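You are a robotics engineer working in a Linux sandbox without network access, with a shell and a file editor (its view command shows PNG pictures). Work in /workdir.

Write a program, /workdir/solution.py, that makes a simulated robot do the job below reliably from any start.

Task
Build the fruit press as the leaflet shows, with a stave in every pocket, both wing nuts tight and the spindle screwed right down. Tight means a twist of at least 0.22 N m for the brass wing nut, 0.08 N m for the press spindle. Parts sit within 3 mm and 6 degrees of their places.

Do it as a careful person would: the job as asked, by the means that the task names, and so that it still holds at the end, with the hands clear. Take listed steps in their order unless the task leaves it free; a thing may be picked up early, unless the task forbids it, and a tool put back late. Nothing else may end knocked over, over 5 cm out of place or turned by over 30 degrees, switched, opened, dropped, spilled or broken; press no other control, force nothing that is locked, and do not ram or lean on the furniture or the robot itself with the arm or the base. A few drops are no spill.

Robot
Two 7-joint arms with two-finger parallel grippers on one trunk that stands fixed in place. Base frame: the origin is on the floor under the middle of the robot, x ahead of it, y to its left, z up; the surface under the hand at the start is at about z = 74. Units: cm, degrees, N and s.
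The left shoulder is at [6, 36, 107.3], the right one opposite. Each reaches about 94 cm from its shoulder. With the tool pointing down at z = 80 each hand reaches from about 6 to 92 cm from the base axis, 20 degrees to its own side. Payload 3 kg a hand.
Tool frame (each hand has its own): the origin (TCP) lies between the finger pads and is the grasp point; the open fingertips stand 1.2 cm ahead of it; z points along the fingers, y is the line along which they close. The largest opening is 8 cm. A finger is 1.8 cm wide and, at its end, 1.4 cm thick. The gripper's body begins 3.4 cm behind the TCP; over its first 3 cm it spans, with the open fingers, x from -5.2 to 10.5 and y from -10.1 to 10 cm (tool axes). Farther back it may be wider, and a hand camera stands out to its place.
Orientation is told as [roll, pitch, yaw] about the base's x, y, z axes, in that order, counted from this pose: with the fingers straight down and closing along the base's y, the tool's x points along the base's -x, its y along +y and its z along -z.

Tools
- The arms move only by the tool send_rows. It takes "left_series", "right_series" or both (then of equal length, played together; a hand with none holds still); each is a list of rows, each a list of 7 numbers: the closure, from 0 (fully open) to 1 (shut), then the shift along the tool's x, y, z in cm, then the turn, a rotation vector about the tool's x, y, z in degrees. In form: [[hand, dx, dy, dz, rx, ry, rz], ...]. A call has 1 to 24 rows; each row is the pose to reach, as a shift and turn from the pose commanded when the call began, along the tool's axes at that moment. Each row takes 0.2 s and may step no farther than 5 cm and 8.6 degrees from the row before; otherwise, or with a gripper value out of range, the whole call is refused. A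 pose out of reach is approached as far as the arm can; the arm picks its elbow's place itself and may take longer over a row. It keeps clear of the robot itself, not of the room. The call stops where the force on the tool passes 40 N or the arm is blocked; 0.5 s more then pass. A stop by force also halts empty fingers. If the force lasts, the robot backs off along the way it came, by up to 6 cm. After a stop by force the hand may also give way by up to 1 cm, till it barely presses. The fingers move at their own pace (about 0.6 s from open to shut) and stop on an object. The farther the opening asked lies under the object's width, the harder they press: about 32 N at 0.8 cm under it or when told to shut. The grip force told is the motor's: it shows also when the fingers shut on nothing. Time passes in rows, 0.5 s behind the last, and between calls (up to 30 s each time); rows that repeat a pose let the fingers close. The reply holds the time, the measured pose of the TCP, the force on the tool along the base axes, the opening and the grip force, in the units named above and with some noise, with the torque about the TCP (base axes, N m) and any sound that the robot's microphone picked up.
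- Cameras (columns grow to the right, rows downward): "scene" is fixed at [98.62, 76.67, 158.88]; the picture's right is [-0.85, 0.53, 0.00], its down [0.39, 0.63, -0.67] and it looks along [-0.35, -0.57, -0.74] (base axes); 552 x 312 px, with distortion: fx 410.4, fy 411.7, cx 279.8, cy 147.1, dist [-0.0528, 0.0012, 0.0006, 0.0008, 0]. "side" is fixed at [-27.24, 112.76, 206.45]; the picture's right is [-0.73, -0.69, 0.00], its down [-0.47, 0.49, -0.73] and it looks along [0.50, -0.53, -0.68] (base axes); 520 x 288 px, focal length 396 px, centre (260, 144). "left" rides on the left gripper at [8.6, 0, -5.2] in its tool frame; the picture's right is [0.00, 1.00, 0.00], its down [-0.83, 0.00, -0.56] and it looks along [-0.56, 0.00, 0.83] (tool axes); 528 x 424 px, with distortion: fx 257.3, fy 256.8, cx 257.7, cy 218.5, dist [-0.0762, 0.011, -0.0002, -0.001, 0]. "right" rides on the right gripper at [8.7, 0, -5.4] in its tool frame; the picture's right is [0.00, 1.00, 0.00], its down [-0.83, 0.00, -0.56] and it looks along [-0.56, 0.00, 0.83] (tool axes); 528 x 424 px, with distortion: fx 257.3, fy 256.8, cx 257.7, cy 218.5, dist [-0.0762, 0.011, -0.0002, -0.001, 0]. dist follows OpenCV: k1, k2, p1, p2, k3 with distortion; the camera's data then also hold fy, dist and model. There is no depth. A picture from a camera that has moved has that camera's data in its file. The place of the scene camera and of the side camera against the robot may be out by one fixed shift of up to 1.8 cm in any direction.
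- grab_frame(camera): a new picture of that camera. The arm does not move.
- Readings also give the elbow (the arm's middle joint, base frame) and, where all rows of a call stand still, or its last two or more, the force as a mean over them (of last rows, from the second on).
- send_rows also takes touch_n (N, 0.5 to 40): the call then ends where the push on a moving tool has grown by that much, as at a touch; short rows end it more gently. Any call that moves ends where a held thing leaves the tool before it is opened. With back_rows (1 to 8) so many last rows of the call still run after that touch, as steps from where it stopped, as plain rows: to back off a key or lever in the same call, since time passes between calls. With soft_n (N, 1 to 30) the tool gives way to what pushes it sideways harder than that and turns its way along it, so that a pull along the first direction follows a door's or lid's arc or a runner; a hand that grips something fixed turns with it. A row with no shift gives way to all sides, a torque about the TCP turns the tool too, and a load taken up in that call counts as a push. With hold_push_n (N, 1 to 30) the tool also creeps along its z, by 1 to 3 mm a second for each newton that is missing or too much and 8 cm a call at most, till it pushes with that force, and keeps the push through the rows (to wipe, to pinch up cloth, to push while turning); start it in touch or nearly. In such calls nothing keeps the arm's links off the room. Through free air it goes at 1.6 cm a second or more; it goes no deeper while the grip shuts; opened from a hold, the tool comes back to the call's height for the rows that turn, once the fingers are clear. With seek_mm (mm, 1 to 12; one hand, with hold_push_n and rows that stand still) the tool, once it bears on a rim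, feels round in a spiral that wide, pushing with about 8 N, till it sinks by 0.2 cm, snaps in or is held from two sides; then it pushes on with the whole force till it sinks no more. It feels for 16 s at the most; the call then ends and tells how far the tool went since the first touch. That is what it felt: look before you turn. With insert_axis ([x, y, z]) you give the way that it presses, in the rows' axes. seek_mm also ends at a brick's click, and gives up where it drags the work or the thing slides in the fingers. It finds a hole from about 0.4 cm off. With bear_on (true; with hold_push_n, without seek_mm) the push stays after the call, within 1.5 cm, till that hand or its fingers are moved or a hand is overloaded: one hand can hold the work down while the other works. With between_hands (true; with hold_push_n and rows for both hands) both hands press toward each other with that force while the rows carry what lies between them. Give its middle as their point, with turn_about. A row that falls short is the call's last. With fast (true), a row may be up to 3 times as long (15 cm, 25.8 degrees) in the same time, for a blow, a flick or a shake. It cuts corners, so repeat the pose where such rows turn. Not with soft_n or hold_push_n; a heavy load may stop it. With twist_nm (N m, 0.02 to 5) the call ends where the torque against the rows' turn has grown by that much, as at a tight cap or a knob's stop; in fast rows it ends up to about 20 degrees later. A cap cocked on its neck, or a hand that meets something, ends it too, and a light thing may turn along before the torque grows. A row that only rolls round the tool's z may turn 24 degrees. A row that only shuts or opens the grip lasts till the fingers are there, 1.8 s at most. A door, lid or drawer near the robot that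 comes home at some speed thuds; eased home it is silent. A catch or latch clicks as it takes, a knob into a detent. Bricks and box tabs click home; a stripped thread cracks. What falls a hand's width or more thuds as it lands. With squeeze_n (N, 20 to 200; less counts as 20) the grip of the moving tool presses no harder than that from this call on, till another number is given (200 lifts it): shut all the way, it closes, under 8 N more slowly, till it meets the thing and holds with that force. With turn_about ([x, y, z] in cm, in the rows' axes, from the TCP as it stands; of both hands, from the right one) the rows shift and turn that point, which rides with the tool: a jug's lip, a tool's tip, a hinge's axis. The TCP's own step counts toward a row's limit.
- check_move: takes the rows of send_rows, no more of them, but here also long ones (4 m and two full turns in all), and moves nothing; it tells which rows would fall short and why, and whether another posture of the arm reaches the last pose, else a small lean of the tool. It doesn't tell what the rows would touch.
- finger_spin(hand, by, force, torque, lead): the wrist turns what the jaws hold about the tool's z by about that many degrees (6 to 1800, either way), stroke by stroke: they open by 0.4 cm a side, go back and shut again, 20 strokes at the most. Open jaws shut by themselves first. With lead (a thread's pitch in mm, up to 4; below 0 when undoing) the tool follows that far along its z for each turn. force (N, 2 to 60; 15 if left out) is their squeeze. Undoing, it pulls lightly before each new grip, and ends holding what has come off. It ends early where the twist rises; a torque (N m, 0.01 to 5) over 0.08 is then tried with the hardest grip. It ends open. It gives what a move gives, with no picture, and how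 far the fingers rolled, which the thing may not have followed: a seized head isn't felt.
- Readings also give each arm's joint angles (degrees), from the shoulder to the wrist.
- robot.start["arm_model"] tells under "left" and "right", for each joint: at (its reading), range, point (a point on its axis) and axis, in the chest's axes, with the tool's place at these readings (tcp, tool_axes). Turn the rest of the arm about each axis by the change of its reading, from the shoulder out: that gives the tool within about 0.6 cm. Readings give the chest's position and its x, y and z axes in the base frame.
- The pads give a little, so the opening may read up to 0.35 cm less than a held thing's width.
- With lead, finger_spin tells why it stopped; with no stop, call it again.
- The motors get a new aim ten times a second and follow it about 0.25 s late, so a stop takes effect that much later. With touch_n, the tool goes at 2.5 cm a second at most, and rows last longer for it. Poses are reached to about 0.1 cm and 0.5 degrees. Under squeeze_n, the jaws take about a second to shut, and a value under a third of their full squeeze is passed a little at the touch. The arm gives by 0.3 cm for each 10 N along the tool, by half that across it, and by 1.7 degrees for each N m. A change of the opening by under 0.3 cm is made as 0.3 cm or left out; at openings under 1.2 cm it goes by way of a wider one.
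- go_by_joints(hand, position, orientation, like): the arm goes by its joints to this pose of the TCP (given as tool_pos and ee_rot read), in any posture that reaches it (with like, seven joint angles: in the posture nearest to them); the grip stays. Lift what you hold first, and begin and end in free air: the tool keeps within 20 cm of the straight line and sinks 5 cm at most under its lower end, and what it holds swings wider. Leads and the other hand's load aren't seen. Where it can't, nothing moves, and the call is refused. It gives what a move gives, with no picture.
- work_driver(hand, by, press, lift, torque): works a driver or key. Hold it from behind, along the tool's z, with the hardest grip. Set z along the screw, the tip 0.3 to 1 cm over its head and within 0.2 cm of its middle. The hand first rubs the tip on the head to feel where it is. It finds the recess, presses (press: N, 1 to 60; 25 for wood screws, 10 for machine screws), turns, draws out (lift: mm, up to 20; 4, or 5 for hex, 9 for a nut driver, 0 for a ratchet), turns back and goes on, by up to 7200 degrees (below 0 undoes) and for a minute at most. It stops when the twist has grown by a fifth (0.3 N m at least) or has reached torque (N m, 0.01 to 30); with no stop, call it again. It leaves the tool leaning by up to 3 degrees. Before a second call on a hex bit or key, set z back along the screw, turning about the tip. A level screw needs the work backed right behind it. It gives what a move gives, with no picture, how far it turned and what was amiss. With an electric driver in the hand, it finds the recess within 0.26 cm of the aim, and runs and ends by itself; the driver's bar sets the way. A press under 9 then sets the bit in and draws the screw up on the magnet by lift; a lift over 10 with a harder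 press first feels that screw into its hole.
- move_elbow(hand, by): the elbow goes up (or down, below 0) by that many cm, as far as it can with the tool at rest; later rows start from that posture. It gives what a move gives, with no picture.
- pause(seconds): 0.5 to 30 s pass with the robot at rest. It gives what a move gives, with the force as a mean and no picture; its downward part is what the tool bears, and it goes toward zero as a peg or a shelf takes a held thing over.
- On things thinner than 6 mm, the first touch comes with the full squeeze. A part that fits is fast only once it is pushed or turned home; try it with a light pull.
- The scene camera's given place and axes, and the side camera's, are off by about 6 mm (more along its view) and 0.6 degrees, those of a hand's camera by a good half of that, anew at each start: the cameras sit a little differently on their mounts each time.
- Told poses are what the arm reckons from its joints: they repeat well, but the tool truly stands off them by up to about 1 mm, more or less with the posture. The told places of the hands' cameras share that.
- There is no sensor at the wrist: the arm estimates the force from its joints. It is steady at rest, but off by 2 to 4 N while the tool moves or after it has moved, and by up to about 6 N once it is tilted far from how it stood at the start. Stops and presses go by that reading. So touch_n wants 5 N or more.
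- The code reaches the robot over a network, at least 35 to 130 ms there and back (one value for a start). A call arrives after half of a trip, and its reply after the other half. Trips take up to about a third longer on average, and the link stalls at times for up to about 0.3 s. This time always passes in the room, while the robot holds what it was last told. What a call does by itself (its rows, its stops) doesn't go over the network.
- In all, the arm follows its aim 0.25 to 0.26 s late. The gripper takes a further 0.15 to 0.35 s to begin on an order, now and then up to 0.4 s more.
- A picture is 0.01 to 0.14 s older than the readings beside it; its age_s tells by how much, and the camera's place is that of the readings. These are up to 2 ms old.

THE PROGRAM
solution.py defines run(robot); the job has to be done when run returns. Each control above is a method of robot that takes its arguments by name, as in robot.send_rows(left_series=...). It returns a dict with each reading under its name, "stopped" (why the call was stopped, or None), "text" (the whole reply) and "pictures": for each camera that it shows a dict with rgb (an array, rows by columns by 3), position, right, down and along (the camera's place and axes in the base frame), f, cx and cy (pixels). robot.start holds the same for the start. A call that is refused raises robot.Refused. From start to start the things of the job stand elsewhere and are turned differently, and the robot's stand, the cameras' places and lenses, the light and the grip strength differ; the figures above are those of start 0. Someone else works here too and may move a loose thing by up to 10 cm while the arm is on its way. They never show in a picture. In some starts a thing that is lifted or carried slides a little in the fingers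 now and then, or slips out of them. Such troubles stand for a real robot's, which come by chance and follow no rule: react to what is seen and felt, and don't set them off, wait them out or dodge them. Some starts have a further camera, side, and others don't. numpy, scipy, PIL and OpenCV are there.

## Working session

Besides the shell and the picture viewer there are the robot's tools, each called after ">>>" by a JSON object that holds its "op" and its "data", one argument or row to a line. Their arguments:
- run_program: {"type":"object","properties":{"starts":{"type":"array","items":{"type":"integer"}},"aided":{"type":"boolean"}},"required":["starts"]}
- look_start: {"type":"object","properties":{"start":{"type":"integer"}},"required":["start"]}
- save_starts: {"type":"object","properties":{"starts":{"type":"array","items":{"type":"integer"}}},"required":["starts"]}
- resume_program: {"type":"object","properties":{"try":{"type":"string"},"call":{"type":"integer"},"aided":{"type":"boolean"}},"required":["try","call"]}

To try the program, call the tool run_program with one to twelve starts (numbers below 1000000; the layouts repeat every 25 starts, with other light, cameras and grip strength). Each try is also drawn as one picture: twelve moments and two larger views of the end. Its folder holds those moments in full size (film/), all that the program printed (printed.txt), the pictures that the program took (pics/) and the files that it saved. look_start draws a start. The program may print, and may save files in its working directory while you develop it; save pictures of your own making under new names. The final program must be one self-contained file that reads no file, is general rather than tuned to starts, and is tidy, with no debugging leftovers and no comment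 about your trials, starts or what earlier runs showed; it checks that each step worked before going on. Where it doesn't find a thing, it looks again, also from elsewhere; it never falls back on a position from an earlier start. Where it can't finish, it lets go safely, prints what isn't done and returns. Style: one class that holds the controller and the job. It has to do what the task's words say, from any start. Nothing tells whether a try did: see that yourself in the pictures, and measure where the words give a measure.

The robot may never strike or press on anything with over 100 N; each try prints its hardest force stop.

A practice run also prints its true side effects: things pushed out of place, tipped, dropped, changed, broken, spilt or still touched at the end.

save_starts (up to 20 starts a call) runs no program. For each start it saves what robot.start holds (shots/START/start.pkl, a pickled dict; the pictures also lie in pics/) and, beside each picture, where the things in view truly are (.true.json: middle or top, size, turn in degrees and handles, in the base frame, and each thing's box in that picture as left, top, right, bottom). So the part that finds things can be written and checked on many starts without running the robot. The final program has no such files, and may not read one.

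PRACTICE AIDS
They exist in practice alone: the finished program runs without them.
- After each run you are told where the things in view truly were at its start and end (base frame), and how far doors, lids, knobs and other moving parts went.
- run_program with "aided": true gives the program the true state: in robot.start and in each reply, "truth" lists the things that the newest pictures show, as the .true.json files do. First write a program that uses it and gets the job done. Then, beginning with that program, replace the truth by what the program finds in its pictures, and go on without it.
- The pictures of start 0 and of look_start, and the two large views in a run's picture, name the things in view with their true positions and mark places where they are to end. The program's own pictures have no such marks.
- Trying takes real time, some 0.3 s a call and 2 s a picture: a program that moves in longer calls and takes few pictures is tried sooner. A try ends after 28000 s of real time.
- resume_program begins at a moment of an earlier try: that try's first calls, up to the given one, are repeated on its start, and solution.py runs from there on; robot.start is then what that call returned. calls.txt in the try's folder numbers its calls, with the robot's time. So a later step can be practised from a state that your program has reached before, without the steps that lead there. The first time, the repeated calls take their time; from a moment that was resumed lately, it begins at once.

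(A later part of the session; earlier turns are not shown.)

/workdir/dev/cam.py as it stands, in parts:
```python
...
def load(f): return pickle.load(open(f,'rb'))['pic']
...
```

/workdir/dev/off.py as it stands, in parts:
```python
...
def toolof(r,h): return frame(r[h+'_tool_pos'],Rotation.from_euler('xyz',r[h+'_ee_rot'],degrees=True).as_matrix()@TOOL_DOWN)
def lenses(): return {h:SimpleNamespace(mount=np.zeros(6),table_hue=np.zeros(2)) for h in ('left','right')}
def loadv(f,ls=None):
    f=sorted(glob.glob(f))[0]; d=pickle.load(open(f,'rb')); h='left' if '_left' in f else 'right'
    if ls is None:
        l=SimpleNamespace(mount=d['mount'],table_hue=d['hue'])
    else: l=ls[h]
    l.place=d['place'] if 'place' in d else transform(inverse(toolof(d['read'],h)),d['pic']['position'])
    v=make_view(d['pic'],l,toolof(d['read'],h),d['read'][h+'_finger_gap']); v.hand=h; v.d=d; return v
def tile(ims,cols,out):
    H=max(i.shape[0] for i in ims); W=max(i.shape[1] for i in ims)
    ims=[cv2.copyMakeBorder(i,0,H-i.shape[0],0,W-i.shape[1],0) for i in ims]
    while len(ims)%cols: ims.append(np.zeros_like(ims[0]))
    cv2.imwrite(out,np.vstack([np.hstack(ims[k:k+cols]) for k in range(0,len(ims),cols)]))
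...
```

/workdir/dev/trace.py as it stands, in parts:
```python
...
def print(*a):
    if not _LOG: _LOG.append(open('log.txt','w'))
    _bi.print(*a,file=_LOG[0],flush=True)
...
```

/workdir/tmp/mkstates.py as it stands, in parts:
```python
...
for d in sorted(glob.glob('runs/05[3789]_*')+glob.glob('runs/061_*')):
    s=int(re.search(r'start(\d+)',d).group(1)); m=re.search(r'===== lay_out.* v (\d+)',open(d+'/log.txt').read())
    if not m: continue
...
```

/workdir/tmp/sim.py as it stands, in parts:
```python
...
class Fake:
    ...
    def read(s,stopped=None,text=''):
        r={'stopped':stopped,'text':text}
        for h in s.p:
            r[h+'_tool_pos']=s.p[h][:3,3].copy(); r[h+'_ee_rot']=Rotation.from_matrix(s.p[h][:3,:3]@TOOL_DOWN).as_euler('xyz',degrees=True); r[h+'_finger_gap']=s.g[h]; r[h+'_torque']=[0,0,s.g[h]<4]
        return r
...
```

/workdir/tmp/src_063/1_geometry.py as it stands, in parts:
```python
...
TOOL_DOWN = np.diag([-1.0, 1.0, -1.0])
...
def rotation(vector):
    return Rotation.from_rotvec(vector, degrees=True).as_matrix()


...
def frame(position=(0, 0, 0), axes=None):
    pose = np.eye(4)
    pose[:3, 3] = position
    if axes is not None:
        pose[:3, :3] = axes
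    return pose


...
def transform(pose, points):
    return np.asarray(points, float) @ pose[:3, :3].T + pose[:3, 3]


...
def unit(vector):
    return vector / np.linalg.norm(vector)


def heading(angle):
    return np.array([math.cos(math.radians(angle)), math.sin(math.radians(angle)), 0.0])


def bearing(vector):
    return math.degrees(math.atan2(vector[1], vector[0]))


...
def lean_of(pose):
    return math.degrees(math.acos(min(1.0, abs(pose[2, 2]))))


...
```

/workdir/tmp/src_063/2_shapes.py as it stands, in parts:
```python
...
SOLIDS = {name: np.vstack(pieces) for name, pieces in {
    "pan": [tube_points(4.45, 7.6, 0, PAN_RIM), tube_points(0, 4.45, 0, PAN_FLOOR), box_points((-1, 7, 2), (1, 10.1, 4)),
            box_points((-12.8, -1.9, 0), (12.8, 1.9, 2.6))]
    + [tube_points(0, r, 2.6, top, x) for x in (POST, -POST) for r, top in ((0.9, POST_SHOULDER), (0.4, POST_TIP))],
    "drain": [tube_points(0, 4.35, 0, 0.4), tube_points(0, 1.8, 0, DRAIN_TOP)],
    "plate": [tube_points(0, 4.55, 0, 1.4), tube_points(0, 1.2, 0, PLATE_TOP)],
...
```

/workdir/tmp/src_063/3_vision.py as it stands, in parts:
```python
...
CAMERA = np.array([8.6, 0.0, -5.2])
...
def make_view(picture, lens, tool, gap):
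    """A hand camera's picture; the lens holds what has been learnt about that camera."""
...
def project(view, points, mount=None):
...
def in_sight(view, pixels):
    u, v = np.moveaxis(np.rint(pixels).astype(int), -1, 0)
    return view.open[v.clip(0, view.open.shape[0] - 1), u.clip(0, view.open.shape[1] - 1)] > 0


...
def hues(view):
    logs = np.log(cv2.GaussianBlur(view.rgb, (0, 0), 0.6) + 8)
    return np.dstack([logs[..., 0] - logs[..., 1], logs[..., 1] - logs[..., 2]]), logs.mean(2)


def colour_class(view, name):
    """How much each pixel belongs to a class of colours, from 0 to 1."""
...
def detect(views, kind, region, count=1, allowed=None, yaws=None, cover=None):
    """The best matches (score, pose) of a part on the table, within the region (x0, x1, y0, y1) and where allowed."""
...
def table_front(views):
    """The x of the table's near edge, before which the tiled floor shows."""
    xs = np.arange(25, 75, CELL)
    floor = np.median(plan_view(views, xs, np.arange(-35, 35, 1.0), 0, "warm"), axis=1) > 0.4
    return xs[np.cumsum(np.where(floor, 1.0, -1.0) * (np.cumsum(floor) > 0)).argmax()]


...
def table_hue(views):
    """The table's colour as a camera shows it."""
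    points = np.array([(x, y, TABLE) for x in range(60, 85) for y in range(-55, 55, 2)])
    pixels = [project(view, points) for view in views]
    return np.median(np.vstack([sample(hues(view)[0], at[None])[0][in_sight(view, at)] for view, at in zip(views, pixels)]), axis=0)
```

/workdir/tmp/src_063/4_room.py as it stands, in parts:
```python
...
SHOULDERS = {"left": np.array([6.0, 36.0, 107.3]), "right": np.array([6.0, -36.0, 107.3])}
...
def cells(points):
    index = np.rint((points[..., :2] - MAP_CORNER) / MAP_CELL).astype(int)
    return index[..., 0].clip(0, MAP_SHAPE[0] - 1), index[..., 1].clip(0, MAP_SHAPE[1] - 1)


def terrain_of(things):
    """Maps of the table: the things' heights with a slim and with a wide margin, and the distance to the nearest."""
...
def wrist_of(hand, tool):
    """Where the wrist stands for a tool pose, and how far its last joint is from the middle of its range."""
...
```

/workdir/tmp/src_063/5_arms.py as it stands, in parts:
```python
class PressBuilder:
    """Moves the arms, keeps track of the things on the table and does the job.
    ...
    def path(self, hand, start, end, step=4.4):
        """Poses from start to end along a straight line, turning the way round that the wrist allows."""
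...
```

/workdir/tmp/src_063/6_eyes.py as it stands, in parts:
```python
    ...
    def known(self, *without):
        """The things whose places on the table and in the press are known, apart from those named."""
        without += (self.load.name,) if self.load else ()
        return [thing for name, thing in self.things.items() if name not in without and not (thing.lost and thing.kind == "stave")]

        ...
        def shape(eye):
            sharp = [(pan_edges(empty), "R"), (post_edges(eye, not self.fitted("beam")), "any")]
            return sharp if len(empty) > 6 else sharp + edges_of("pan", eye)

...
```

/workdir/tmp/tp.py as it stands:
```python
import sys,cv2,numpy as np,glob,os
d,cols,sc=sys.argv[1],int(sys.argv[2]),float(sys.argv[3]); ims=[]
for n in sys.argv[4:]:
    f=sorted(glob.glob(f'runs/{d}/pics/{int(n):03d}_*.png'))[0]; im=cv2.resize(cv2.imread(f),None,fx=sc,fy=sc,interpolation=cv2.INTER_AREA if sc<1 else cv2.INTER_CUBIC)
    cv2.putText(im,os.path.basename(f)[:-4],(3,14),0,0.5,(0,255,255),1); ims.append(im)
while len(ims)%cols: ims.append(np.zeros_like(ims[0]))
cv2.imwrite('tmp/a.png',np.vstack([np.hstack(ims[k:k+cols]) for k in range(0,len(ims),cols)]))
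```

View /workdir/tmp/a.png

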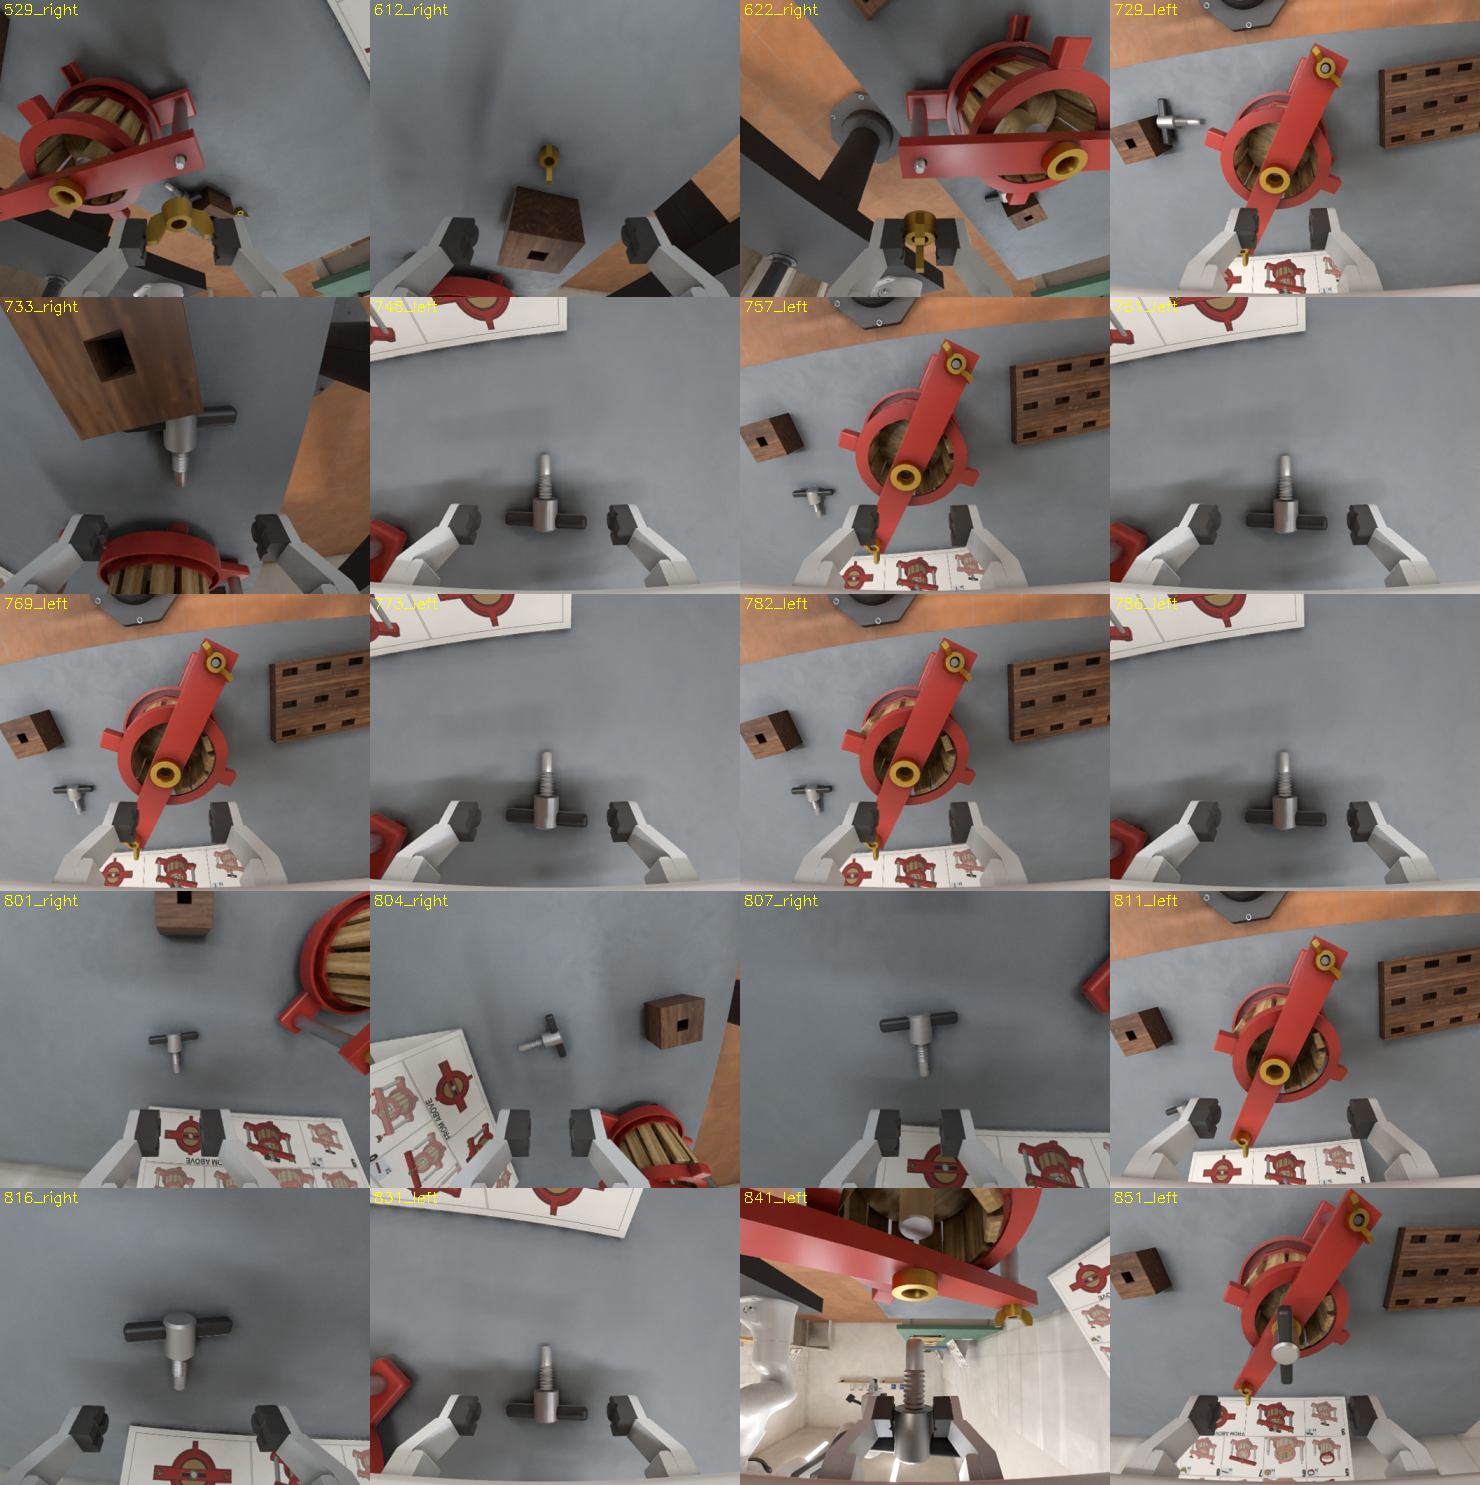

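```bash
cd /workdir; cat runs/064_start150/pics/748_left.json | head -c 900; echo; sed -n 745,790p runs/064_start150/calls.txt | tr '\n' ';'; sed -n '/^def finger_boxes/,/^$/p' src/*.py; grep -n "^SOLIDS" -A22 src/2_*.py; grep -n "^CAMERA" src/*.py
```

```text
{"position": [72.69, -9.06, 92.31], "right": [-0.1346, -0.9909, 0.0051], "down": [-0.9857, 0.1334, -0.1027], "along": [0.1011, -0.0188, -0.9947], "f": 257.3, "cx": 257.7, "cy": 218.5, "fy": 256.8, "dist": [-0.0762, 0.011, -0.0002, -0.001, 0], "model": "radial", "age_s": 0.074}
745 1272.4 s send_rows;746 1272.5 s grab_frame;747 1276.7 s send_rows;748 1277.5 s send_rows;749 1277.6 s grab_frame;750 1283.5 s send_rows;751 1286.7 s send_rows;752 1287.5 s send_rows;753 1287.6 s grab_frame;754 1292.1 s send_rows;755 1297.0 s send_rows;756 1297.8 s send_rows;757 1297.9 s grab_frame;758 1301.1 s send_rows;759 1302.1 s send_rows;760 1304.1 s send_rows;761 1304.9 s send_rows;762 1306.1 s send_rows;763 1307.5 s send_rows;764 1309.4 s send_rows;765 1312.2 s send_rows;766 1313.7 s send_rows;767 1314.9 s send_rows;768 1319.1 s send_rows;769 1323.0 s send_rows;770 1326.7 s send_rows;771 1327.5 s send_rows;772 1327.6 s grab_frame;773 1330.5 s send_rows;774 1331.5 s send_rows;775 1333.7 s send_rows;776 1334.5 s send_rows;777 1335.7 s send_rows;778 1337.1 s send_rows;779 1341.9 s send_rows;780 1343.5 s send_rows;781 1344.3 s send_rows;782 1344.3 s grab_frame;783 1346.6 s send_rows;784 1347.4 s send_rows;785 1351.2 s send_rows;786 1353.0 s send_rows;787 1354.3 s send_rows;788 1357.3 s send_rows;789 1358.3 s send_rows;790 1363.7 s send_rows;def finger_boxes(gap):
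    """The fingers in the tool frame, as pairs of corners; the one at -y is the mirror image."""
    return [((-0.9, gap / 2, back), (0.9, gap / 2 + thickness, ahead))
            for back, ahead, thickness in ((-0.8, 1.2, 1.5), (-2.1, -0.8, 2.2), (-3.4, -2.1, 2.9))]

264:SOLIDS = {name: np.vstack(pieces) for name, pieces in {
265-    "pan": [tube_points(4.45, 7.6, 0, PAN_RIM), tube_points(0, 4.45, 0, PAN_FLOOR), box_points((-1, 7, 2), (1, 10.1, 4)),
266-            box_points((-12.8, -1.9, 0), (12.8, 1.9, 2.6))]
267-    + [tube_points(0, r, 2.6, top, x) for x in (POST, -POST) for r, top in ((0.9, POST_SHOULDER), (0.4, POST_TIP))],
268-    "drain": [tube_points(0, 4.35, 0, 0.4), tube_points(0, 1.8, 0, DRAIN_TOP)],
269-    "plate": [tube_points(0, 4.55, 0, 1.4), tube_points(0, 1.2, 0, PLATE_TOP)],
270-    "hoop": [tube_points(4.85, 6.4, 0, HOOP_TOP)] + [box_points((x - 1, -1, 0), (x + 1, 1, HOOP_TOP)) for x in (7.35, -7.35)],
271-    "beam": [box_points((-12.5, -1.6, 0), (12.5, 1.6, BEAM_TOP)), tube_points(0, 1.5, 0, BUSH_TOP)],
272-    "nut": [tube_points(0, 0.87, 0, NUT_TOP), box_points((-1.72, -0.2, 0.5), (1.72, 0.2, 2.05))],
273-    "block": [box_points((-3.2, -3.2, 0), (3.2, 3.2, BLOCK_TOP))],
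274-    "rack": [box_points((-10.4, -6.6, 0), (10.4, 6.6, RACK_TOP))],
275-    "stave": [box_points((-1.1, -0.45, 0), (1.1, 0.45, STAVE))],
276-    "spindle": [tube_points(0, 0.62, 0, HUB_BOTTOM), tube_points(0, HUB_RADIUS, HUB_BOTTOM, SPINDLE_TOP),
277-                box_points((-3.9, -0.6, HANDLE - 0.6), (3.9, 0.6, HANDLE + 0.6))],
278-    "handle": [box_points((x - 1.1, -0.6, HANDLE - 0.6), (x + 1.1, 0.6, HANDLE + 0.6)) for x in (2.8, -2.8)],
279-    "leaflet": [np.array([(x, y, min(1.8 * x, 28)) for x in np.arange(0, 18, 0.18) for y in np.arange(-21.5, 21.5, 0.18)])],
280-}.items()}
281-
src/3_vision.py:4:CAMERA = np.array([8.6, 0.0, -5.2])
src/3_vision.py:5:CAMERA_AXIS = np.array([-0.56, 0.0, 0.83])
```

```bash
cd /workdir; cat > tmp/r1.py <<'E'
exec(open('/workdir/dev/off.py').read())
M=pickle.load(open(sorted(glob.glob('shots/*/start.pkl'))[0],'rb'))['arm_model']
def fk(h,r):
    J=M[h]['joints'] if 'joints' in M[h] else None
    C=frame(r['chest position'],np.array(r['chest axes']).T); T=np.eye(4); P=[];A=[]
    for j,q in zip(J,r[h+'_joint angles']):
        p,a=np.array(j['point']),np.array(j['axis']); P.append(transform(C@T,p)); A.append((C@T)[:3,:3]@a)
        T=T@frame(p)@frame(axes=rotation(a*(q-j['at'])))@frame(-p)
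    return np.array(P),np.array(A),transform(C@T,np.array(M[h]['tcp']))
if __name__=='__main__':
    print(M['left'])
    R=[]
    for f in sorted(glob.glob('runs/06[13]_*/v*.pkl')+glob.glob('runs/05[789]_*/v*.pkl')):
        r=pickle.load(open(f,'rb'))['read']; h='left' if '_left' in f else 'right'; R.append((f,h,toolof(r,h),*fk(h,r),r[h+'_joint angles'],r[h+'_elbow']))
    pickle.dump(R,open('tmp/arms.pkl','wb')); print(len(R)); print(R[50])
E
python3 tmp/r1.py 2>&1 | cut -c1-1500
```

```text
{'at': [-4.24, -26.23, 3.59, 151.74, 1.91, 54.51, -2.08], 'range': [[-164.0, 164.0], [-99.0, 99.0], [-164.0, 164.0], [6.0, 174.0], [-164.0, 164.0], [-33.0, 179.0], [-209.0, 119.0]], 'point': [[6.0, 36.0, 0.0], [6.0, 36.0, 0.0], [-7.93, 34.97, 28.35], [-0.52, 35.0, 31.99], [35.5, 36.07, 16.37], [35.5, 36.07, 16.37], [44.28, 36.41, 5.66]], 'axis': [[0.0, 0.0, -1.0], [-0.074, 0.9973, 0.0], [0.4408, 0.0327, -0.897], [-0.0179, 0.9995, 0.0277], [-0.8131, -0.0306, 0.5813], [-0.0372, 0.9993, 0.0006], [0.0009, -0.0006, 1.0]], 'slides': [False, False, False, False, False, False, False], 'tcp': [44.27, 36.41, -4.34], 'tool_axes': [[-1.0, -0.001, 0.0009], [-0.001, 1.0, 0.0006], [-0.0009, 0.0006, -1.0]]}
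Traceback (most recent call last):
  File "/workdir/tmp/r1.py", line 14, in <module>
    r=pickle.load(open(f,'rb'))['read']; h='left' if '_left' in f else 'right'; R.append((f,h,toolof(r,h),*fk(h,r),r[h+'_joint angles'],r[h+'_elbow']))
                                                                                                           ~~^^^^^
  File "/workdir/tmp/r1.py", line 6, in fk
    for j,q in zip(J,r[h+'_joint angles']):
               ~~~^^^^^^^^^^^^^^^^^^^^^^^^
TypeError: 'NoneType' object is not iterable
```

```bash
cd /workdir; python3 - <<'E'
s=open('tmp/r1.py').read()
s=s.replace("    J=M[h]['joints'] if 'joints' in M[h] else None\n","    J=[dict(point=p,axis=a,at=t) for p,a,t in zip(M[h]['point'],M[h]['axis'],M[h]['at'])]\n").replace("    print(M['left'])\n","").replace("; print(R[50])","")
open('tmp/r1.py','w').write(s)
E
python3 tmp/r1.py; cat > tmp/r2.py <<'E'
exec(open('/workdir/dev/off.py').read())
R=pickle.load(open('tmp/arms.pkl','rb')); rows=[]
for f,h,tool,P,A,tcp,q,el in R:
    off=tool[:3,3]-tcp; w=P[5]+off; fa=A[4]
    w0=wrist_of(h,tool)[0]; f0=unit(unit(SHOULDERS[h]-w0)+(0,SHOULDERS[h][1]/300,0.36))
    z=tool[:3,2]; fl=tool[:3,3]-20.7*z; u=unit(-f0+z*(f0@z)); w1=fl-8.8*u
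    side=abs(z@heading(bearing(tool[:3,3]-SHOULDERS[h])+90))
    rows.append((lean_of(tool@frame(axes=TOOL_DOWN)),side,np.linalg.norm(off),np.linalg.norm(w-w0),np.linalg.norm(w-w1),(w-w0)[2],(w-w1)[2],np.degrees(np.arccos(abs(fa@f0))),tool[2,3]))
rows=np.array(rows)
for lo,hi in((0,.1),(.1,.25),(.25,.4),(.4,1)):
    s=rows[(rows[:,1]>=lo)&(rows[:,1]<hi)&(rows[:,8]<97)]; print(lo,len(s),'mean',s.mean(0)[2:8],'p5',np.percentile(s,5,0)[5:7],'p95',np.percentile(s,95,0)[2:8])
E
python3 tmp/r2.py
```

```text
5991
0 3662 mean [ 0.064  1.59   1.064  0.02   0.024 26.544] p5 [-0.03  -0.018] p95 [ 0.112  3.663  2.709  0.236  0.155 40.267]
0.1 809 mean [ 0.063  2.332  1.221  0.406  0.21  25.119] p5 [-0.024 -0.077] p95 [ 0.117  5.015  3.688  1.224  0.989 39.168]
0.25 28 mean [ 0.068  1.148  0.788  0.082 -0.115 13.905] p5 [-0.394 -0.44 ] p95 [ 0.111  2.901  1.745  0.904  0.351 26.91 ]
0.4 106 mean [ 0.064  3.716  2.223  2.305  0.981 25.07 ] p5 [-0.067 -1.473] p95 [ 0.107  7.235  4.918  4.684  3.01  38.935]
```

```bash
cd /workdir; L=$(ls runs/064_start156/pics/*.png | xargs -n1 basename | cut -c1-3 | sed 's/^0*//' | grep . | tr '\n' ' '); echo $L | cut -c1-400; python3 tmp/tp.py 064_start156 4 0.7 $(echo $L | cut -d' ' -f3,4,30-47)
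```

```text
5 8 13 17 22 26 30 33 37 42 58 62 66 70 84 88 91 95 98 102 105 109 112 120 123 126 130 133 136 142 145 149 152 155 159 162 165 170 173 177 180 183 186 190 193 196 199 203 206 210 213 218 221 224 227 231 234 237 240 243 247 251 254 259 262 265 268 271 282 285 288 291 295 298 301 304 307 310 314 317 320 323 326 329 333 336 339 342 345 348 353 356 360 363 366 369 373 376 379 382 385 388 391 395 398 4
```

View /workdir/tmp/a.png

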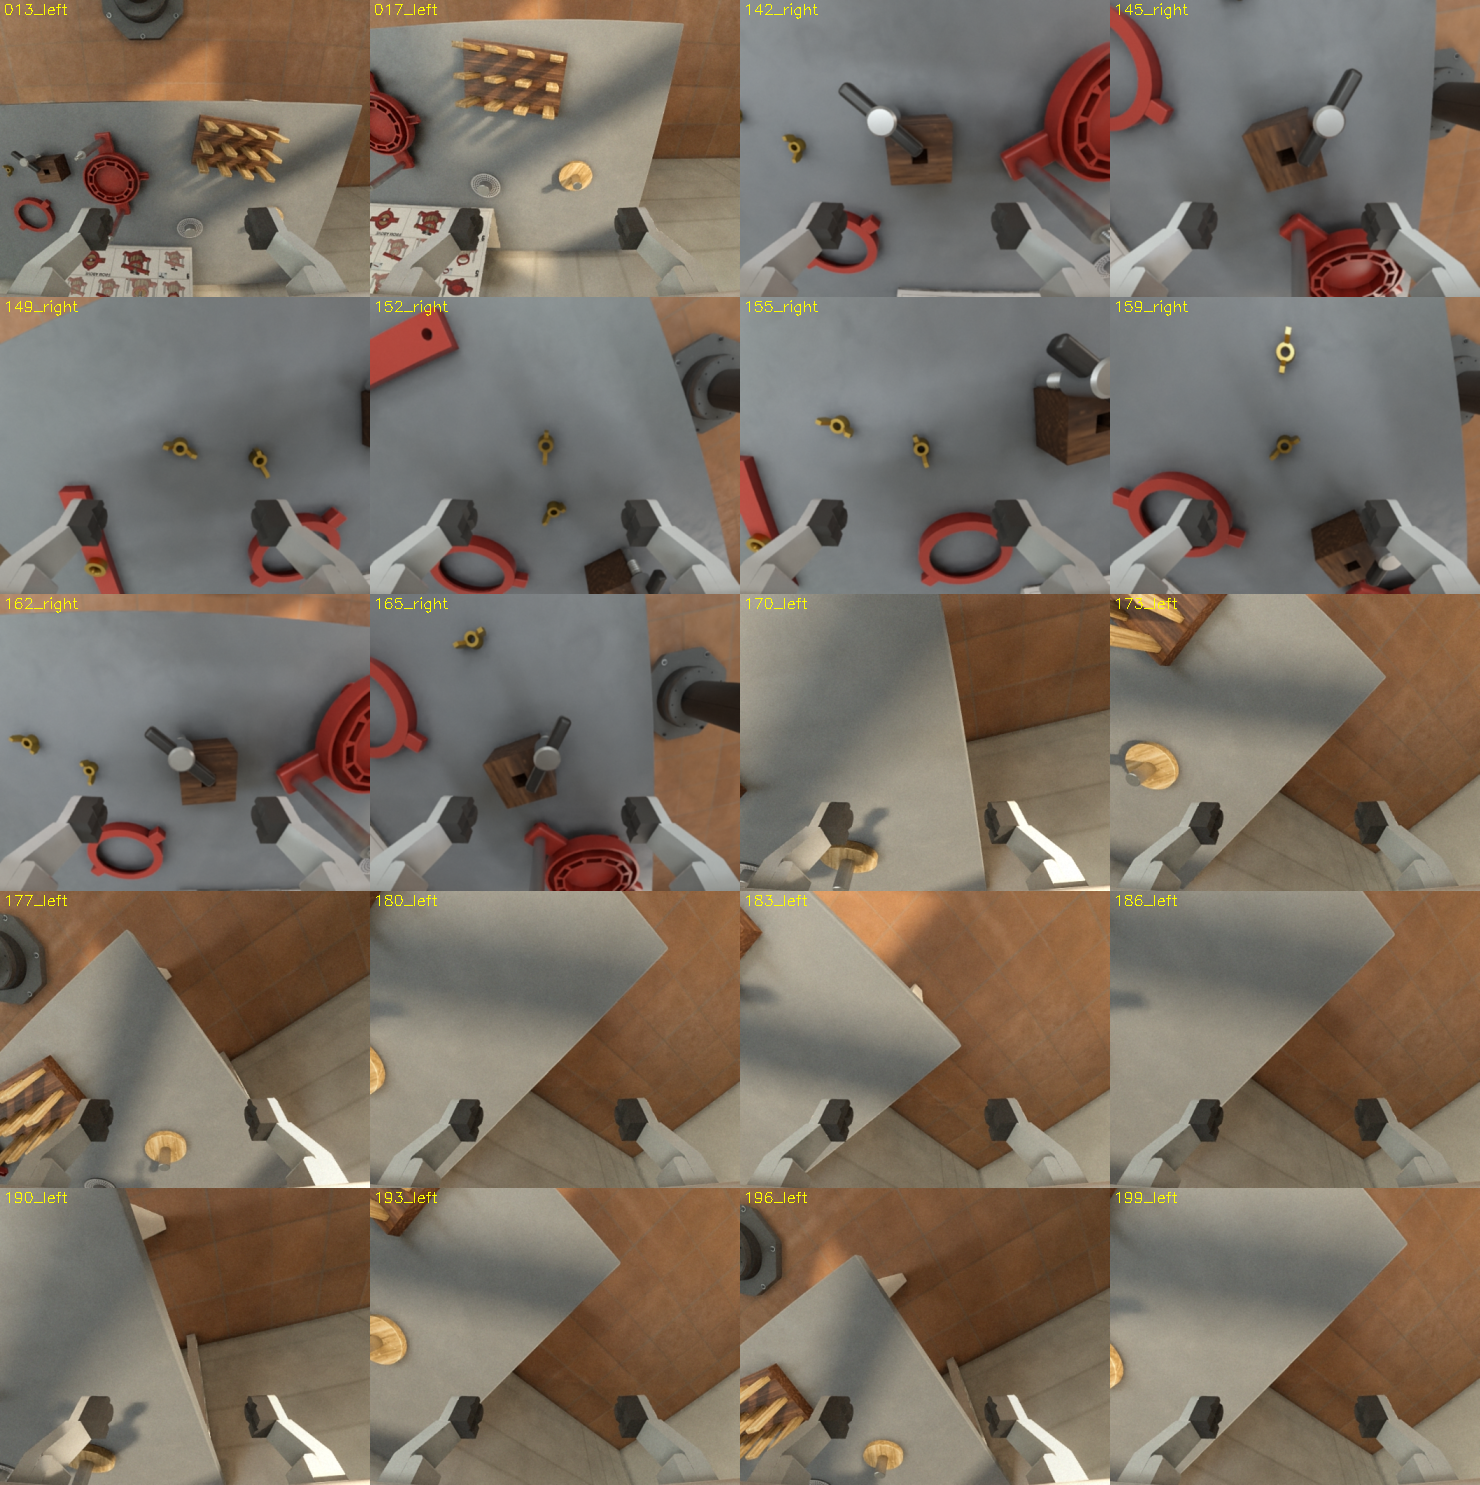

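```bash
cd /workdir; sed -n '/^def pan_edges/,$p' src/2_*.py | sed -n '/^def edges_of/,/^SOLIDS/p' | grep -v "^$" | head -130; sed -n '/^def best_fit/,$p' src/3_*.py
```

```text
def edges_of(kind, eye):
    """The edges that a part shows to an eye in its own frame, with the colour channel that shows each set."""
    if kind == "pan":
        rim, arms = circle(7.58, PAN_RIM - 0.45, 1, 72), rectangle(12.7, 1.85, 2.5, 1, 30, 5)
        return [(facing(np.vstack([rim[abs(rim[:, 1]) > 2.2], arms[abs(arms[:, 0]) > 8.3]]), eye, -1), "red")]
    if kind == "drain":
        return [(circle(4.35, 0.4, 1, 48), "any"), (facing(circle(1.78, DRAIN_TOP - 0.1, 1, 32), eye), "any")]
    if kind == "plate":
        far = facing(circle(4.52, 1.28, 1, 60), eye, -1)
        far = far[abs(far[:, :3] @ heading(bearing(eye) + 90)) > 2.2]
        return [(np.vstack([far, facing(circle(4.52, 0.08, 1, 60), eye)]), "yellow"), (circle(1.18, PLATE_TOP - 0.05, 1, 20), "any")]
    if kind == "hoop":
        outer = np.vstack([facing(circle(6.35, HOOP_TOP, 1, 72), eye, -1), facing(circle(6.35, 0, 1, 72), eye)])
        lip, mouth = circle(4.88, HOOP_LIP, -1, 60), circle(6.18, 0, -1, 60)
        slopes = [((eye - ring[:, :3]) * ring[:, 6:]).sum(1) / (eye[2] - ring[:, 2]) for ring in (lip, mouth)]
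        inner = np.vstack([facing(circle(4.88, HOOP_TOP, -1, 60), eye, -1), facing(np.where((slopes[0] < slopes[1])[:, None], lip, mouth), eye)])
        lugs = np.vstack([outline(np.add(corners(1, 0.97, 0.3) + corners(1, 0.97, HOOP_TOP), (x, 0, 0)), eye, 0.25) for x in (7.25, -7.25)])
        return [(np.vstack([outer[abs(outer[:, 1]) > 1.5], inner, lugs[abs(lugs[:, 0]) > 7]]), "red")]
    if kind == "beam":
        far, near = facing(rectangle(12.6, 1.6, BEAM_TOP, 1, 36, 5), eye, -1), facing(rectangle(12.6, 1.6, 0, 1, 36, 5), eye)
        return [(np.vstack([far[abs(far[:, 0]) > 3], near]), "red"),
                (np.vstack([circle(0.46, BEAM_TOP, -1, 8, x) for x in (POST, -POST)]), "R"),
                (np.vstack([circle(1.5, BUSH_TOP, 1, 28), circle(0.88, BUSH_TOP, -1, 16)]), "any")]
    if kind == "nut":
        wings = np.vstack([outline([(s * x, y, z) for x, z in WING for y in (0.19, -0.19)], eye, 0.25, 0.3) for s in (1, -1)])
        wings = wings[abs(wings[:, 0]) > 0.95]
        if eye[2] < 0.25 * np.linalg.norm(eye) or abs(eye[1]) > 0.9 * np.linalg.norm(eye):
            body = outline(np.vstack([circle(0.87, 0, 1, 12), circle(0.74, NUT_TOP, 1, 12)])[:, :3], eye, 0.2, 0.1)
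            return [(np.vstack([body[(abs(body[:, 0]) < 0.5) | (body[:, 2] < 0.1)], wings]), "yellow")]
        body = np.vstack([facing(circle(0.87, 0, 1, 24), eye), facing(circle(0.74, NUT_TOP, 1, 24), eye, -1)])
        return [(circle(0.42, NUT_TOP, -1, 14), "R"), (np.vstack([body[abs(body[:, 1]) > 0.4], wings]), "yellow")]
    if kind == "block":
        return [(rectangle(0.8, 0.8, BLOCK_TOP, -1, 5, 5), "R"), (rectangle(3.2, 3.2, BLOCK_TOP, 1, 8, 8), "any")]
    if kind == "stave":
        return [(outline(STAVE_CORNERS, eye), "wood")]
    if kind == "held stave":
        return [(outline(STAVE_CORNERS, eye), "all")] + edges_of("stave tip", eye)
    if kind == "stave tip":
        edges = outline(STAVE_CORNERS, eye, 0.06)
        return [(edges[(edges[:, 2] < 0.3) & (abs(edges[:, 4]) > 0.9)], "all")]
    if kind == "rack":
        return [(outline(corners(10.35, 6.55, 0) + corners(10.35, 6.55, RACK_TOP), eye, 0.25), "dark")]
    if kind == "spindle":
        handle, bar = outline(HANDLE_CORNERS, eye, 0.3, 0.25), ((-4, -0.7, HANDLE - 0.6), (4, 0.7, HANDLE + 0.6))
        handle = handle[abs(handle[:, 0]) > 1.5]
        if eye[2] - SPINDLE_TOP > 0.9 * np.linalg.norm(eye[:2]):
            return [(handle, "any"), (circle(1.18, SPINDLE_TOP - 0.08, 1, 30), "grey")]
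        ends = [end_arc(HUB_RADIUS, HUB_BOTTOM, -1, eye, 24), end_arc(HUB_RADIUS, SPINDLE_TOP, 1, eye, 24)]
        if eye[2] > SPINDLE_TOP + 2:
            ends[1] = facing(circle(1.05, SPINDLE_TOP + 0.14, 1, 24), eye, -1)
        sides = [flanks(HUB_RADIUS, HUB_BOTTOM, HANDLE - 0.6, eye, 5), flanks(0.55, 0.2, THREAD_START, eye, 6), end_arc(0.44, 0, -1, eye, 16)]
        return [(handle, "dark"), (unhidden(np.vstack(ends), eye, *bar), "grey"), (unhidden(np.vstack(sides), eye, *bar), "any")]
    raise KeyError(kind)
def shape_of(kind, pose=np.eye(4)):
    """A function that gives the edges of a part at a pose for any eye."""
    return lambda eye: [(placed(pose, edges), name) for edges, name in edges_of(kind, transform(inverse(pose), eye))]
def pattern_of(kind, x, y):
    """A part from above as layers: height over the table, colour class, where that is and where it is not."""
    r, ax, ay = np.hypot(x, y), abs(x), abs(y)
    if kind == "pan":
        arms, spout = (ax > 8) & (ax < 12.5) & (ay < 1.6), (ax < 0.9) & (y > 7.8) & (y < 9.8)
        return [(4.2, "red", r < 7.3, (r > 8.6) & (r < 10) & (ay > 3) & (ax > 2)),
                (2.6, "red", arms, (ax > 9.5) & (ax < 12.5) & (ay > 2.6) & (ay < 4)),
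                (3.8, "red", spout, spout[::-1, ::-1])]
    if kind == "hoop":
        lugs = (ax > 6.8) & (ax < 8.2) & (ay < 0.9)
        return [(1.4, "red", (r > 4.9) & (r < 6.3), (r < 3.8) | (r > 7.3) & (r < 8.3) & (ay > 2)),
                (1.4, "red", lugs, (ax > 7.2) & (ax < 8.4) & (ay > 1.7) & (ay < 3))]
    if kind == "beam":
        return [(1.3, "red", (ax > 2) & (ax < 12.3) & (ay < 1.4), (ax < 15) & (ay < 3.6) & ((ax > 13.3) | (ay > 2.5))),
                (2.5, "yellow", (r > 0.9) & (r < 1.5), (r > 2.3) & (r < 3.3))]
    if kind == "plate":
        return [(1.3, "yellow", (r > 2) & (r < 4.4), (r > 5.4) & (r < 6.4))]
    if kind == "drain":
        return [(0.4, "steel", (r > 1.8) & (r < 4.3), (r > 5) & (r < 6.2))]
    if kind == "nut":
        return [(1.5, "yellow", (r < 0.8) | (ax < 1.7) & (ay < 0.3), (r < 3.4) & ((r > 2.5) | (ay > 1.4)))]
    if kind == "block":
        square = np.maximum(ax, ay)
        return [(BLOCK_TOP, "warm", (square > 1.2) & (square < 3.1), (square > 4.6) & (square < 5.6)),
                (BLOCK_TOP, "hole", square < 0.7, (square > 1.2) & (square < 2.4))]
    if kind == "rack":
        tops = (abs(wrapped(x - 2.7, 5.4)) < 1.1) & (abs(wrapped(y, 5.0)) < 0.45) & (ax < 10) & (ay < 7)
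        return [(RACK_TOP, "warm", (ax < 10.2) & (ay < 6.4), (ax < 12.6) & (ay < 8.8) & ((ax > 11.2) | (ay > 7.4))),
                (RACK_FLOOR + STAVE, "yellow", tops, (ax < 13) & (ay < 9) & ~tops)]
    if kind == "leaflet":
        return [(0.5, "steel", (x > 0.5) & (x < 2) & (ay < 20.5), (x > -3) & (x < -1) & (ay < 20.5) | (x > 0) & (x < 2) & (ay > 22) & (ay < 25))]
    handle = (ax > 1.4) & (ax < 3.8) & (ay < 0.55)
    if kind == "lying spindle":
        return [(1.4, "black", handle, (ax < 0.9) & (y > -0.5) & (y < 2) | (ax > 1.9) & (ax < 3.8) & (y > 1.4) & (y < 2.6)),
                (1.4, "steel", (ax < 0.9) & (y > -0.5) & (y < 2) | (ax < 0.5) & (y > 2) & (y < 6.3),
                 (ax > 1.8) & (ax < 3) & (y > -0.5) & (y < 6.3))]
    if kind == "standing spindle":
        return [(SPINDLE_TOP, "black", handle, (r < 1) | (ax < 3.8) & (ay > 1.5) & (ay < 2.5)),
                (SPINDLE_TOP, "steel", r < 1.1, (r > 1.7) & (r < 2.7))]
    raise KeyError(kind)
ROOM = {"beam": 1, "hoop": 4, "rack": 5, "plate": 3, "block": 2.5, "drain": 3.5, "nut": 0.7, "lying spindle": 0.1}
COLOURS = {"drain": "steel", "stave": "wood", "hoop": "red", "plate": "yellow", "beam": "red", "nut": "yellow", "spindle": "steel",
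           "handle": "black"}
SYMMETRY = {"pan": 360, "hoop": 180, "beam": 180, "plate": 0, "drain": 0, "nut": 180, "block": 90, "rack": 180,
            "lying spindle": 360, "standing spindle": 180}
def box_points(low, high, spacing=0.18):
    grid = np.stack(np.meshgrid(*[np.linspace(a, b, math.ceil((b - a) / spacing) + 1) for a, b in zip(low, high)]), -1).reshape(-1, 3)
    return grid[(np.isclose(grid, low) | np.isclose(grid, high)).any(1)]
def tube_points(inner, outer, bottom, top, x=0.0, spacing=0.18):
    def ring(radius, z):
        angles = np.linspace(0, 2 * np.pi, math.ceil(2 * np.pi * radius / spacing) + 2)
        return np.c_[x + radius * np.cos(angles), radius * np.sin(angles), np.full(len(angles), z)]
    return np.vstack([ring(r, z) for r in np.linspace(inner, outer, math.ceil((outer - inner) / spacing) + 1) for z in (bottom, top)]
                     + [ring(outer, z) for z in np.arange(bottom, top, spacing)])
SOLIDS = {name: np.vstack(pieces) for name, pieces in {
def best_fit(fits):
    return max(fits, key=lambda result: result[1])


def colour_share(views, kind, pose, cover):
    """How much of a part's colour the pictures show where it would be seen at a pose."""
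    points, values = transform(pose, SOLIDS[kind][::3]), []
    for view in views:
        pixels = project(view, points)
        shown = in_sight(view, pixels) & unobstructed(view, points, cover, 0.5)
        values += list(sample(colour_class(view, COLOURS[kind]), pixels[None])[0][shown])
    return np.mean(values) if len(values) > 20 else 0.0


def table_front(views):
    """The x of the table's near edge, before which the tiled floor shows."""
    xs = np.arange(25, 75, CELL)
    floor = np.median(plan_view(views, xs, np.arange(-35, 35, 1.0), 0, "warm"), axis=1) > 0.4
    return xs[np.cumsum(np.where(floor, 1.0, -1.0) * (np.cumsum(floor) > 0)).argmax()]


def table_side(views, front, start):
    """The y of the table's side that lies outward of the start, less a margin; the start if that side doesn't show."""
    ys = start + np.sign(start) * np.arange(0, 30, 0.5)
    floor = np.median(plan_view(views, np.arange(front + 2, 95), ys, 0, "warm"), axis=0) > 0.4
    return ys[max(0, floor.argmax() - 6)]


def table_hue(views):
    """The table's colour as a camera shows it."""
    points = np.array([(x, y, TABLE) for x in range(60, 85) for y in range(-55, 55, 2)])
    pixels = [project(view, points) for view in views]
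    return np.median(np.vstack([sample(hues(view)[0], at[None])[0][in_sight(view, at)] for view, at in zip(views, pixels)]), axis=0)
```

```bash
cd /workdir; cat >> dev/off.py <<'E'
def loadp(run,n,ls):
    f=sorted(glob.glob(f'/workdir/runs/{run}/pics/{int(n):03d}_*.png'))[0]; h=f.split('_')[-1][:-4]; pic=json.load(open(f[:-3]+'json')); pic['rgb']=cv2.imread(f)[:,:,::-1].copy()
    a,d,r=(np.array(pic[k]) for k in('along','down','right')); x=unit(-0.56*a-0.83*d); z=unit(0.83*a-0.56*d); R=np.c_[x,np.cross(z,x),z]
    ls[h].place=CAMERA; tool=frame(np.array(pic['position'])-R@CAMERA,R); v=make_view(pic,ls[h],tool,8.0); v.hand=h; return v
def picnums(run): return sorted({int(os.path.basename(f)[:3]) for f in glob.glob(f'/workdir/runs/{run}/pics/*.png')})[1:]
def overview_of(run):
    ls=lenses()
    V=[loadv(f'/workdir/runs/{run}/v{k:03d}_*.pkl') for k in (1,2,3,4)] if glob.glob(f'/workdir/runs/{run}/v001_*') else [loadp(run,n,ls) for n in picnums(run)[:4]]
    for k in (0,2):
        V[k+1].lens=V[k].lens; V[k].lens.table_hue=table_hue(V[k:k+2])
    return V
E
cat > tmp/r3.py <<'E'
exec(open('/workdir/dev/off.py').read())
import re
S={}
for d in sorted(glob.glob('runs/0[3-6]*_start*')):
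    if not (glob.glob(d+'/v001_*') and glob.glob(d+'/v012_*')) or int(d[5:8])<34: continue
    try: L=open(d+'/log.txt').read()
    except: continue
    if not L.startswith('===== survey'): continue
    T=[t for k in (1,2,3,4) for t in pickle.load(open(glob.glob(f'{d}/v{k:03d}_*')[0],'rb'))['truth'] or [] if t['name']=='drain plate']
    if T: S[int(d.split('start')[1])]=(d[5:],T[0]['centre'][:2])
S[156]=('064_start156',[92.8,23.5]); print(len(S)); pickle.dump(S,open('tmp/surveys.pkl','wb'))
ims=[]
for s in [156]+list(S)[::5][:23]:
    V=overview_of(S[s][0]); c=np.r_[S[s][1],74.5]; v=min([v for v in V if in_sight(v,project(v,c[None]))[0]] or V,key=lambda v:np.linalg.norm(v.told[:3,3]-c)); u=project(v,c).astype(int)
    im=cv2.getRectSubPix(v.rgb[:,:,::-1].astype(np.uint8),(80,80),(float(u[0]),float(u[1]))); im=cv2.resize(im,None,fx=2.5,fy=2.5,interpolation=cv2.INTER_CUBIC); cv2.putText(im,str(s),(3,14),0,.5,(0,255,255),1); ims.append(im)
tile(ims,6,'tmp/a.png')
E
python3 tmp/r3.py
```

```text
146
```

View /workdir/tmp/a.png

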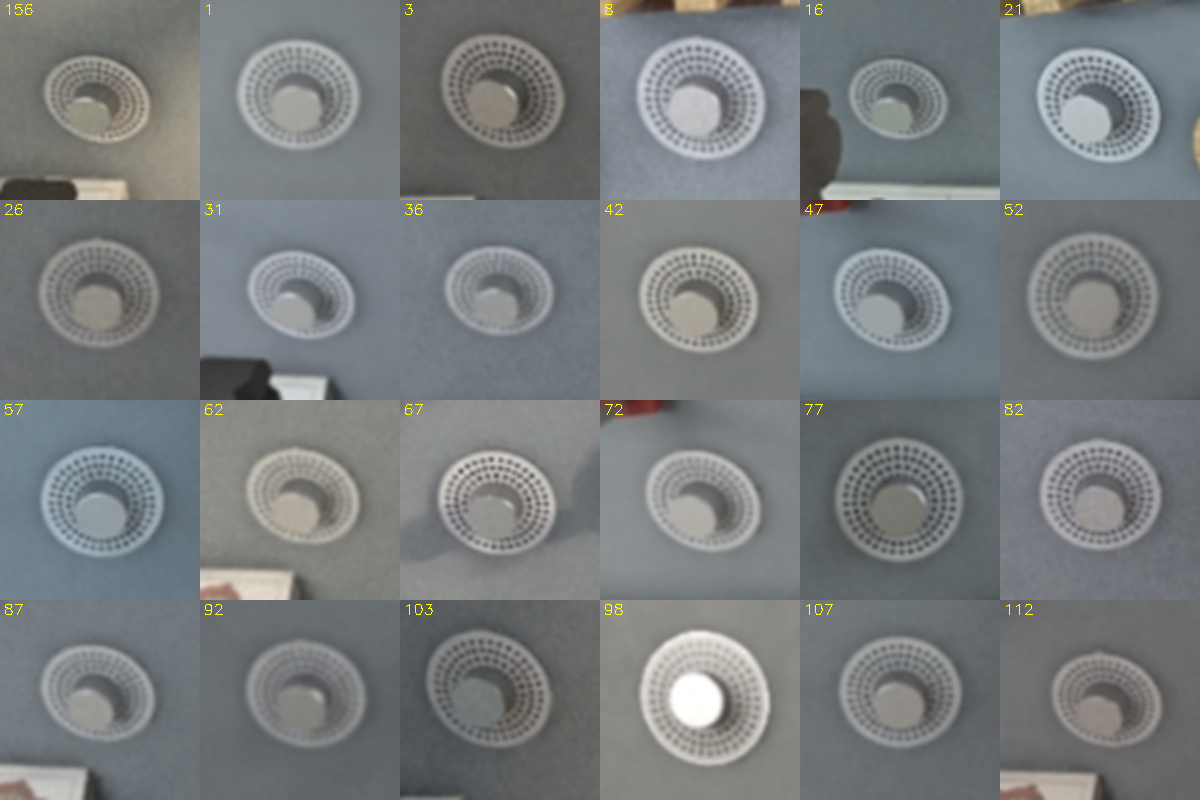

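```bash
cd /workdir; grep -n "^CELL" src/*.py; cat > tmp/r4.py <<'E'
exec(open('/workdir/dev/off.py').read())
S=pickle.load(open('tmp/surveys.pkl','rb')); keys=list(S)[int(sys.argv[1])::2]
old_pattern=pattern_of
def ramp(v,w): return np.clip(v/w,0,1).astype(np.float32)
VAR={'old':lambda r:[(0.4,"steel",(r>1.8)&(r<4.3),(r>5)&(r<6.2))],
 'ridge':lambda r:[(0.4,"ridge",(r>3.7)&(r<4.4),(r>4.8)&(r<6))],
 'ridge2':lambda r:[(0.4,"ridge",(r>2)&(r<4.4),(r>4.8)&(r<6))],
 'both':lambda r:[(0.4,"steel",(r>1.8)&(r<4.3),(r>5)&(r<6.2)),(0.4,"ridge",(r>3.7)&(r<4.4),(r>4.8)&(r<6))]}
out={}
for s in keys:
    run,c=S[s]; V=overview_of(run)
    f=glob.glob(f'runs/{run}/v012_*')
    things=pickle.load(open(f[0],'rb'))['things'] if f else pickle.load(open(glob.glob('runs/061_start131/v005_*')[0],'rb'))['things']
    if f: things=pickle.load(open(glob.glob(f'runs/{run}/v005_*')[0],'rb'))['things']
    b=PressBuilder.__new__(PressBuilder); b.load=None; b.front=table_front(V); b.things={n:t for n,t in things.items() if n!='drain'}
    for t in b.things.values(): t.lost=False
    for v in V:
        colour_class(v,'steel'); hue,light=hues(v); a,bb=np.moveaxis(hue-v.lens.table_hue,-1,0); plain=1-ramp(abs(a+bb)-0.22,0.15)
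        v.cache['classes']['ridge']=ramp(light-cv2.GaussianBlur(light,(0,0),3)-0.02,0.06)*plain
    dist=terrain_of(b.known()).distance; staves=np.vstack([transform(t.pose,SOLIDS['stave']) for t in b.things.values() if t.kind=='stave']); row=[]
    for name,var in VAR.items():
        pattern_of=lambda k,x,y:var(np.hypot(x,y))
        M=detect(V,'drain',(b.front-1,103,-72,68),4,lambda at:dist[cells(at)]>=3.5,cover=staves)
        t=max([m[0] for m in M if np.linalg.norm(m[1][:2,3]-c)<1.5],default=0); fl=max([m[0] for m in M if np.linalg.norm(m[1][:2,3]-c)>6],default=0); row+=[t,fl]
    out[s]=row
pickle.dump(out,open(f'tmp/r4_{sys.argv[1]}.pkl','wb'))
E
cat > tmp/r5.py <<'E'
import pickle,numpy as np
np.set_printoptions(precision=2,suppress=True,linewidth=170)
o={**pickle.load(open('tmp/r4_0.pkl','rb')),**pickle.load(open('tmp/r4_1.pkl','rb'))}; K=list(o); A=np.array([o[k] for k in K])
for j in range(0,A.shape[1],2):
    r=A[:,j]/np.maximum(A[:,j+1],1e-3); i=np.argsort(r)[:6]; print(j//2,'median',np.median(r).round(1),'true min',A[:,j].min().round(2),'false max',A[:,j+1].max().round(2),[(K[k],round(float(r[k]),1)) for k in i])
print(np.array(o[156]))
E
time (python3 tmp/r4.py 0 & python3 tmp/r4.py 1; wait); python3 tmp/r5.py
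```

```text
src/3_vision.py:6:CELL = 0.25
0 median 2.2 true min 0.32 false max 0.51 [(156, 0.7), (67, 1.0), (32, 1.0), (106, 1.1), (103, 1.2), (41, 1.2)]
1 median 3.4 true min 0.51 false max 0.31 [(68, 1.9), (111, 1.9), (90, 1.9), (95, 2.0), (141, 2.0), (24, 2.1)]
2 median 2.5 true min 0.29 false max 0.26 [(105, 1.5), (30, 1.5), (119, 1.7), (135, 1.7), (5, 1.8), (72, 1.9)]
3 median 3.8 true min 0.46 false max 0.32 [(156, 1.8), (103, 1.8), (106, 2.0), (3, 2.0), (67, 2.0), (96, 2.2)]
[0.32 0.45 0.59 0.16 0.39 0.11 0.46 0.25]
real	3m25.576s
user	4m29.147s
sys	0m14.421s
```

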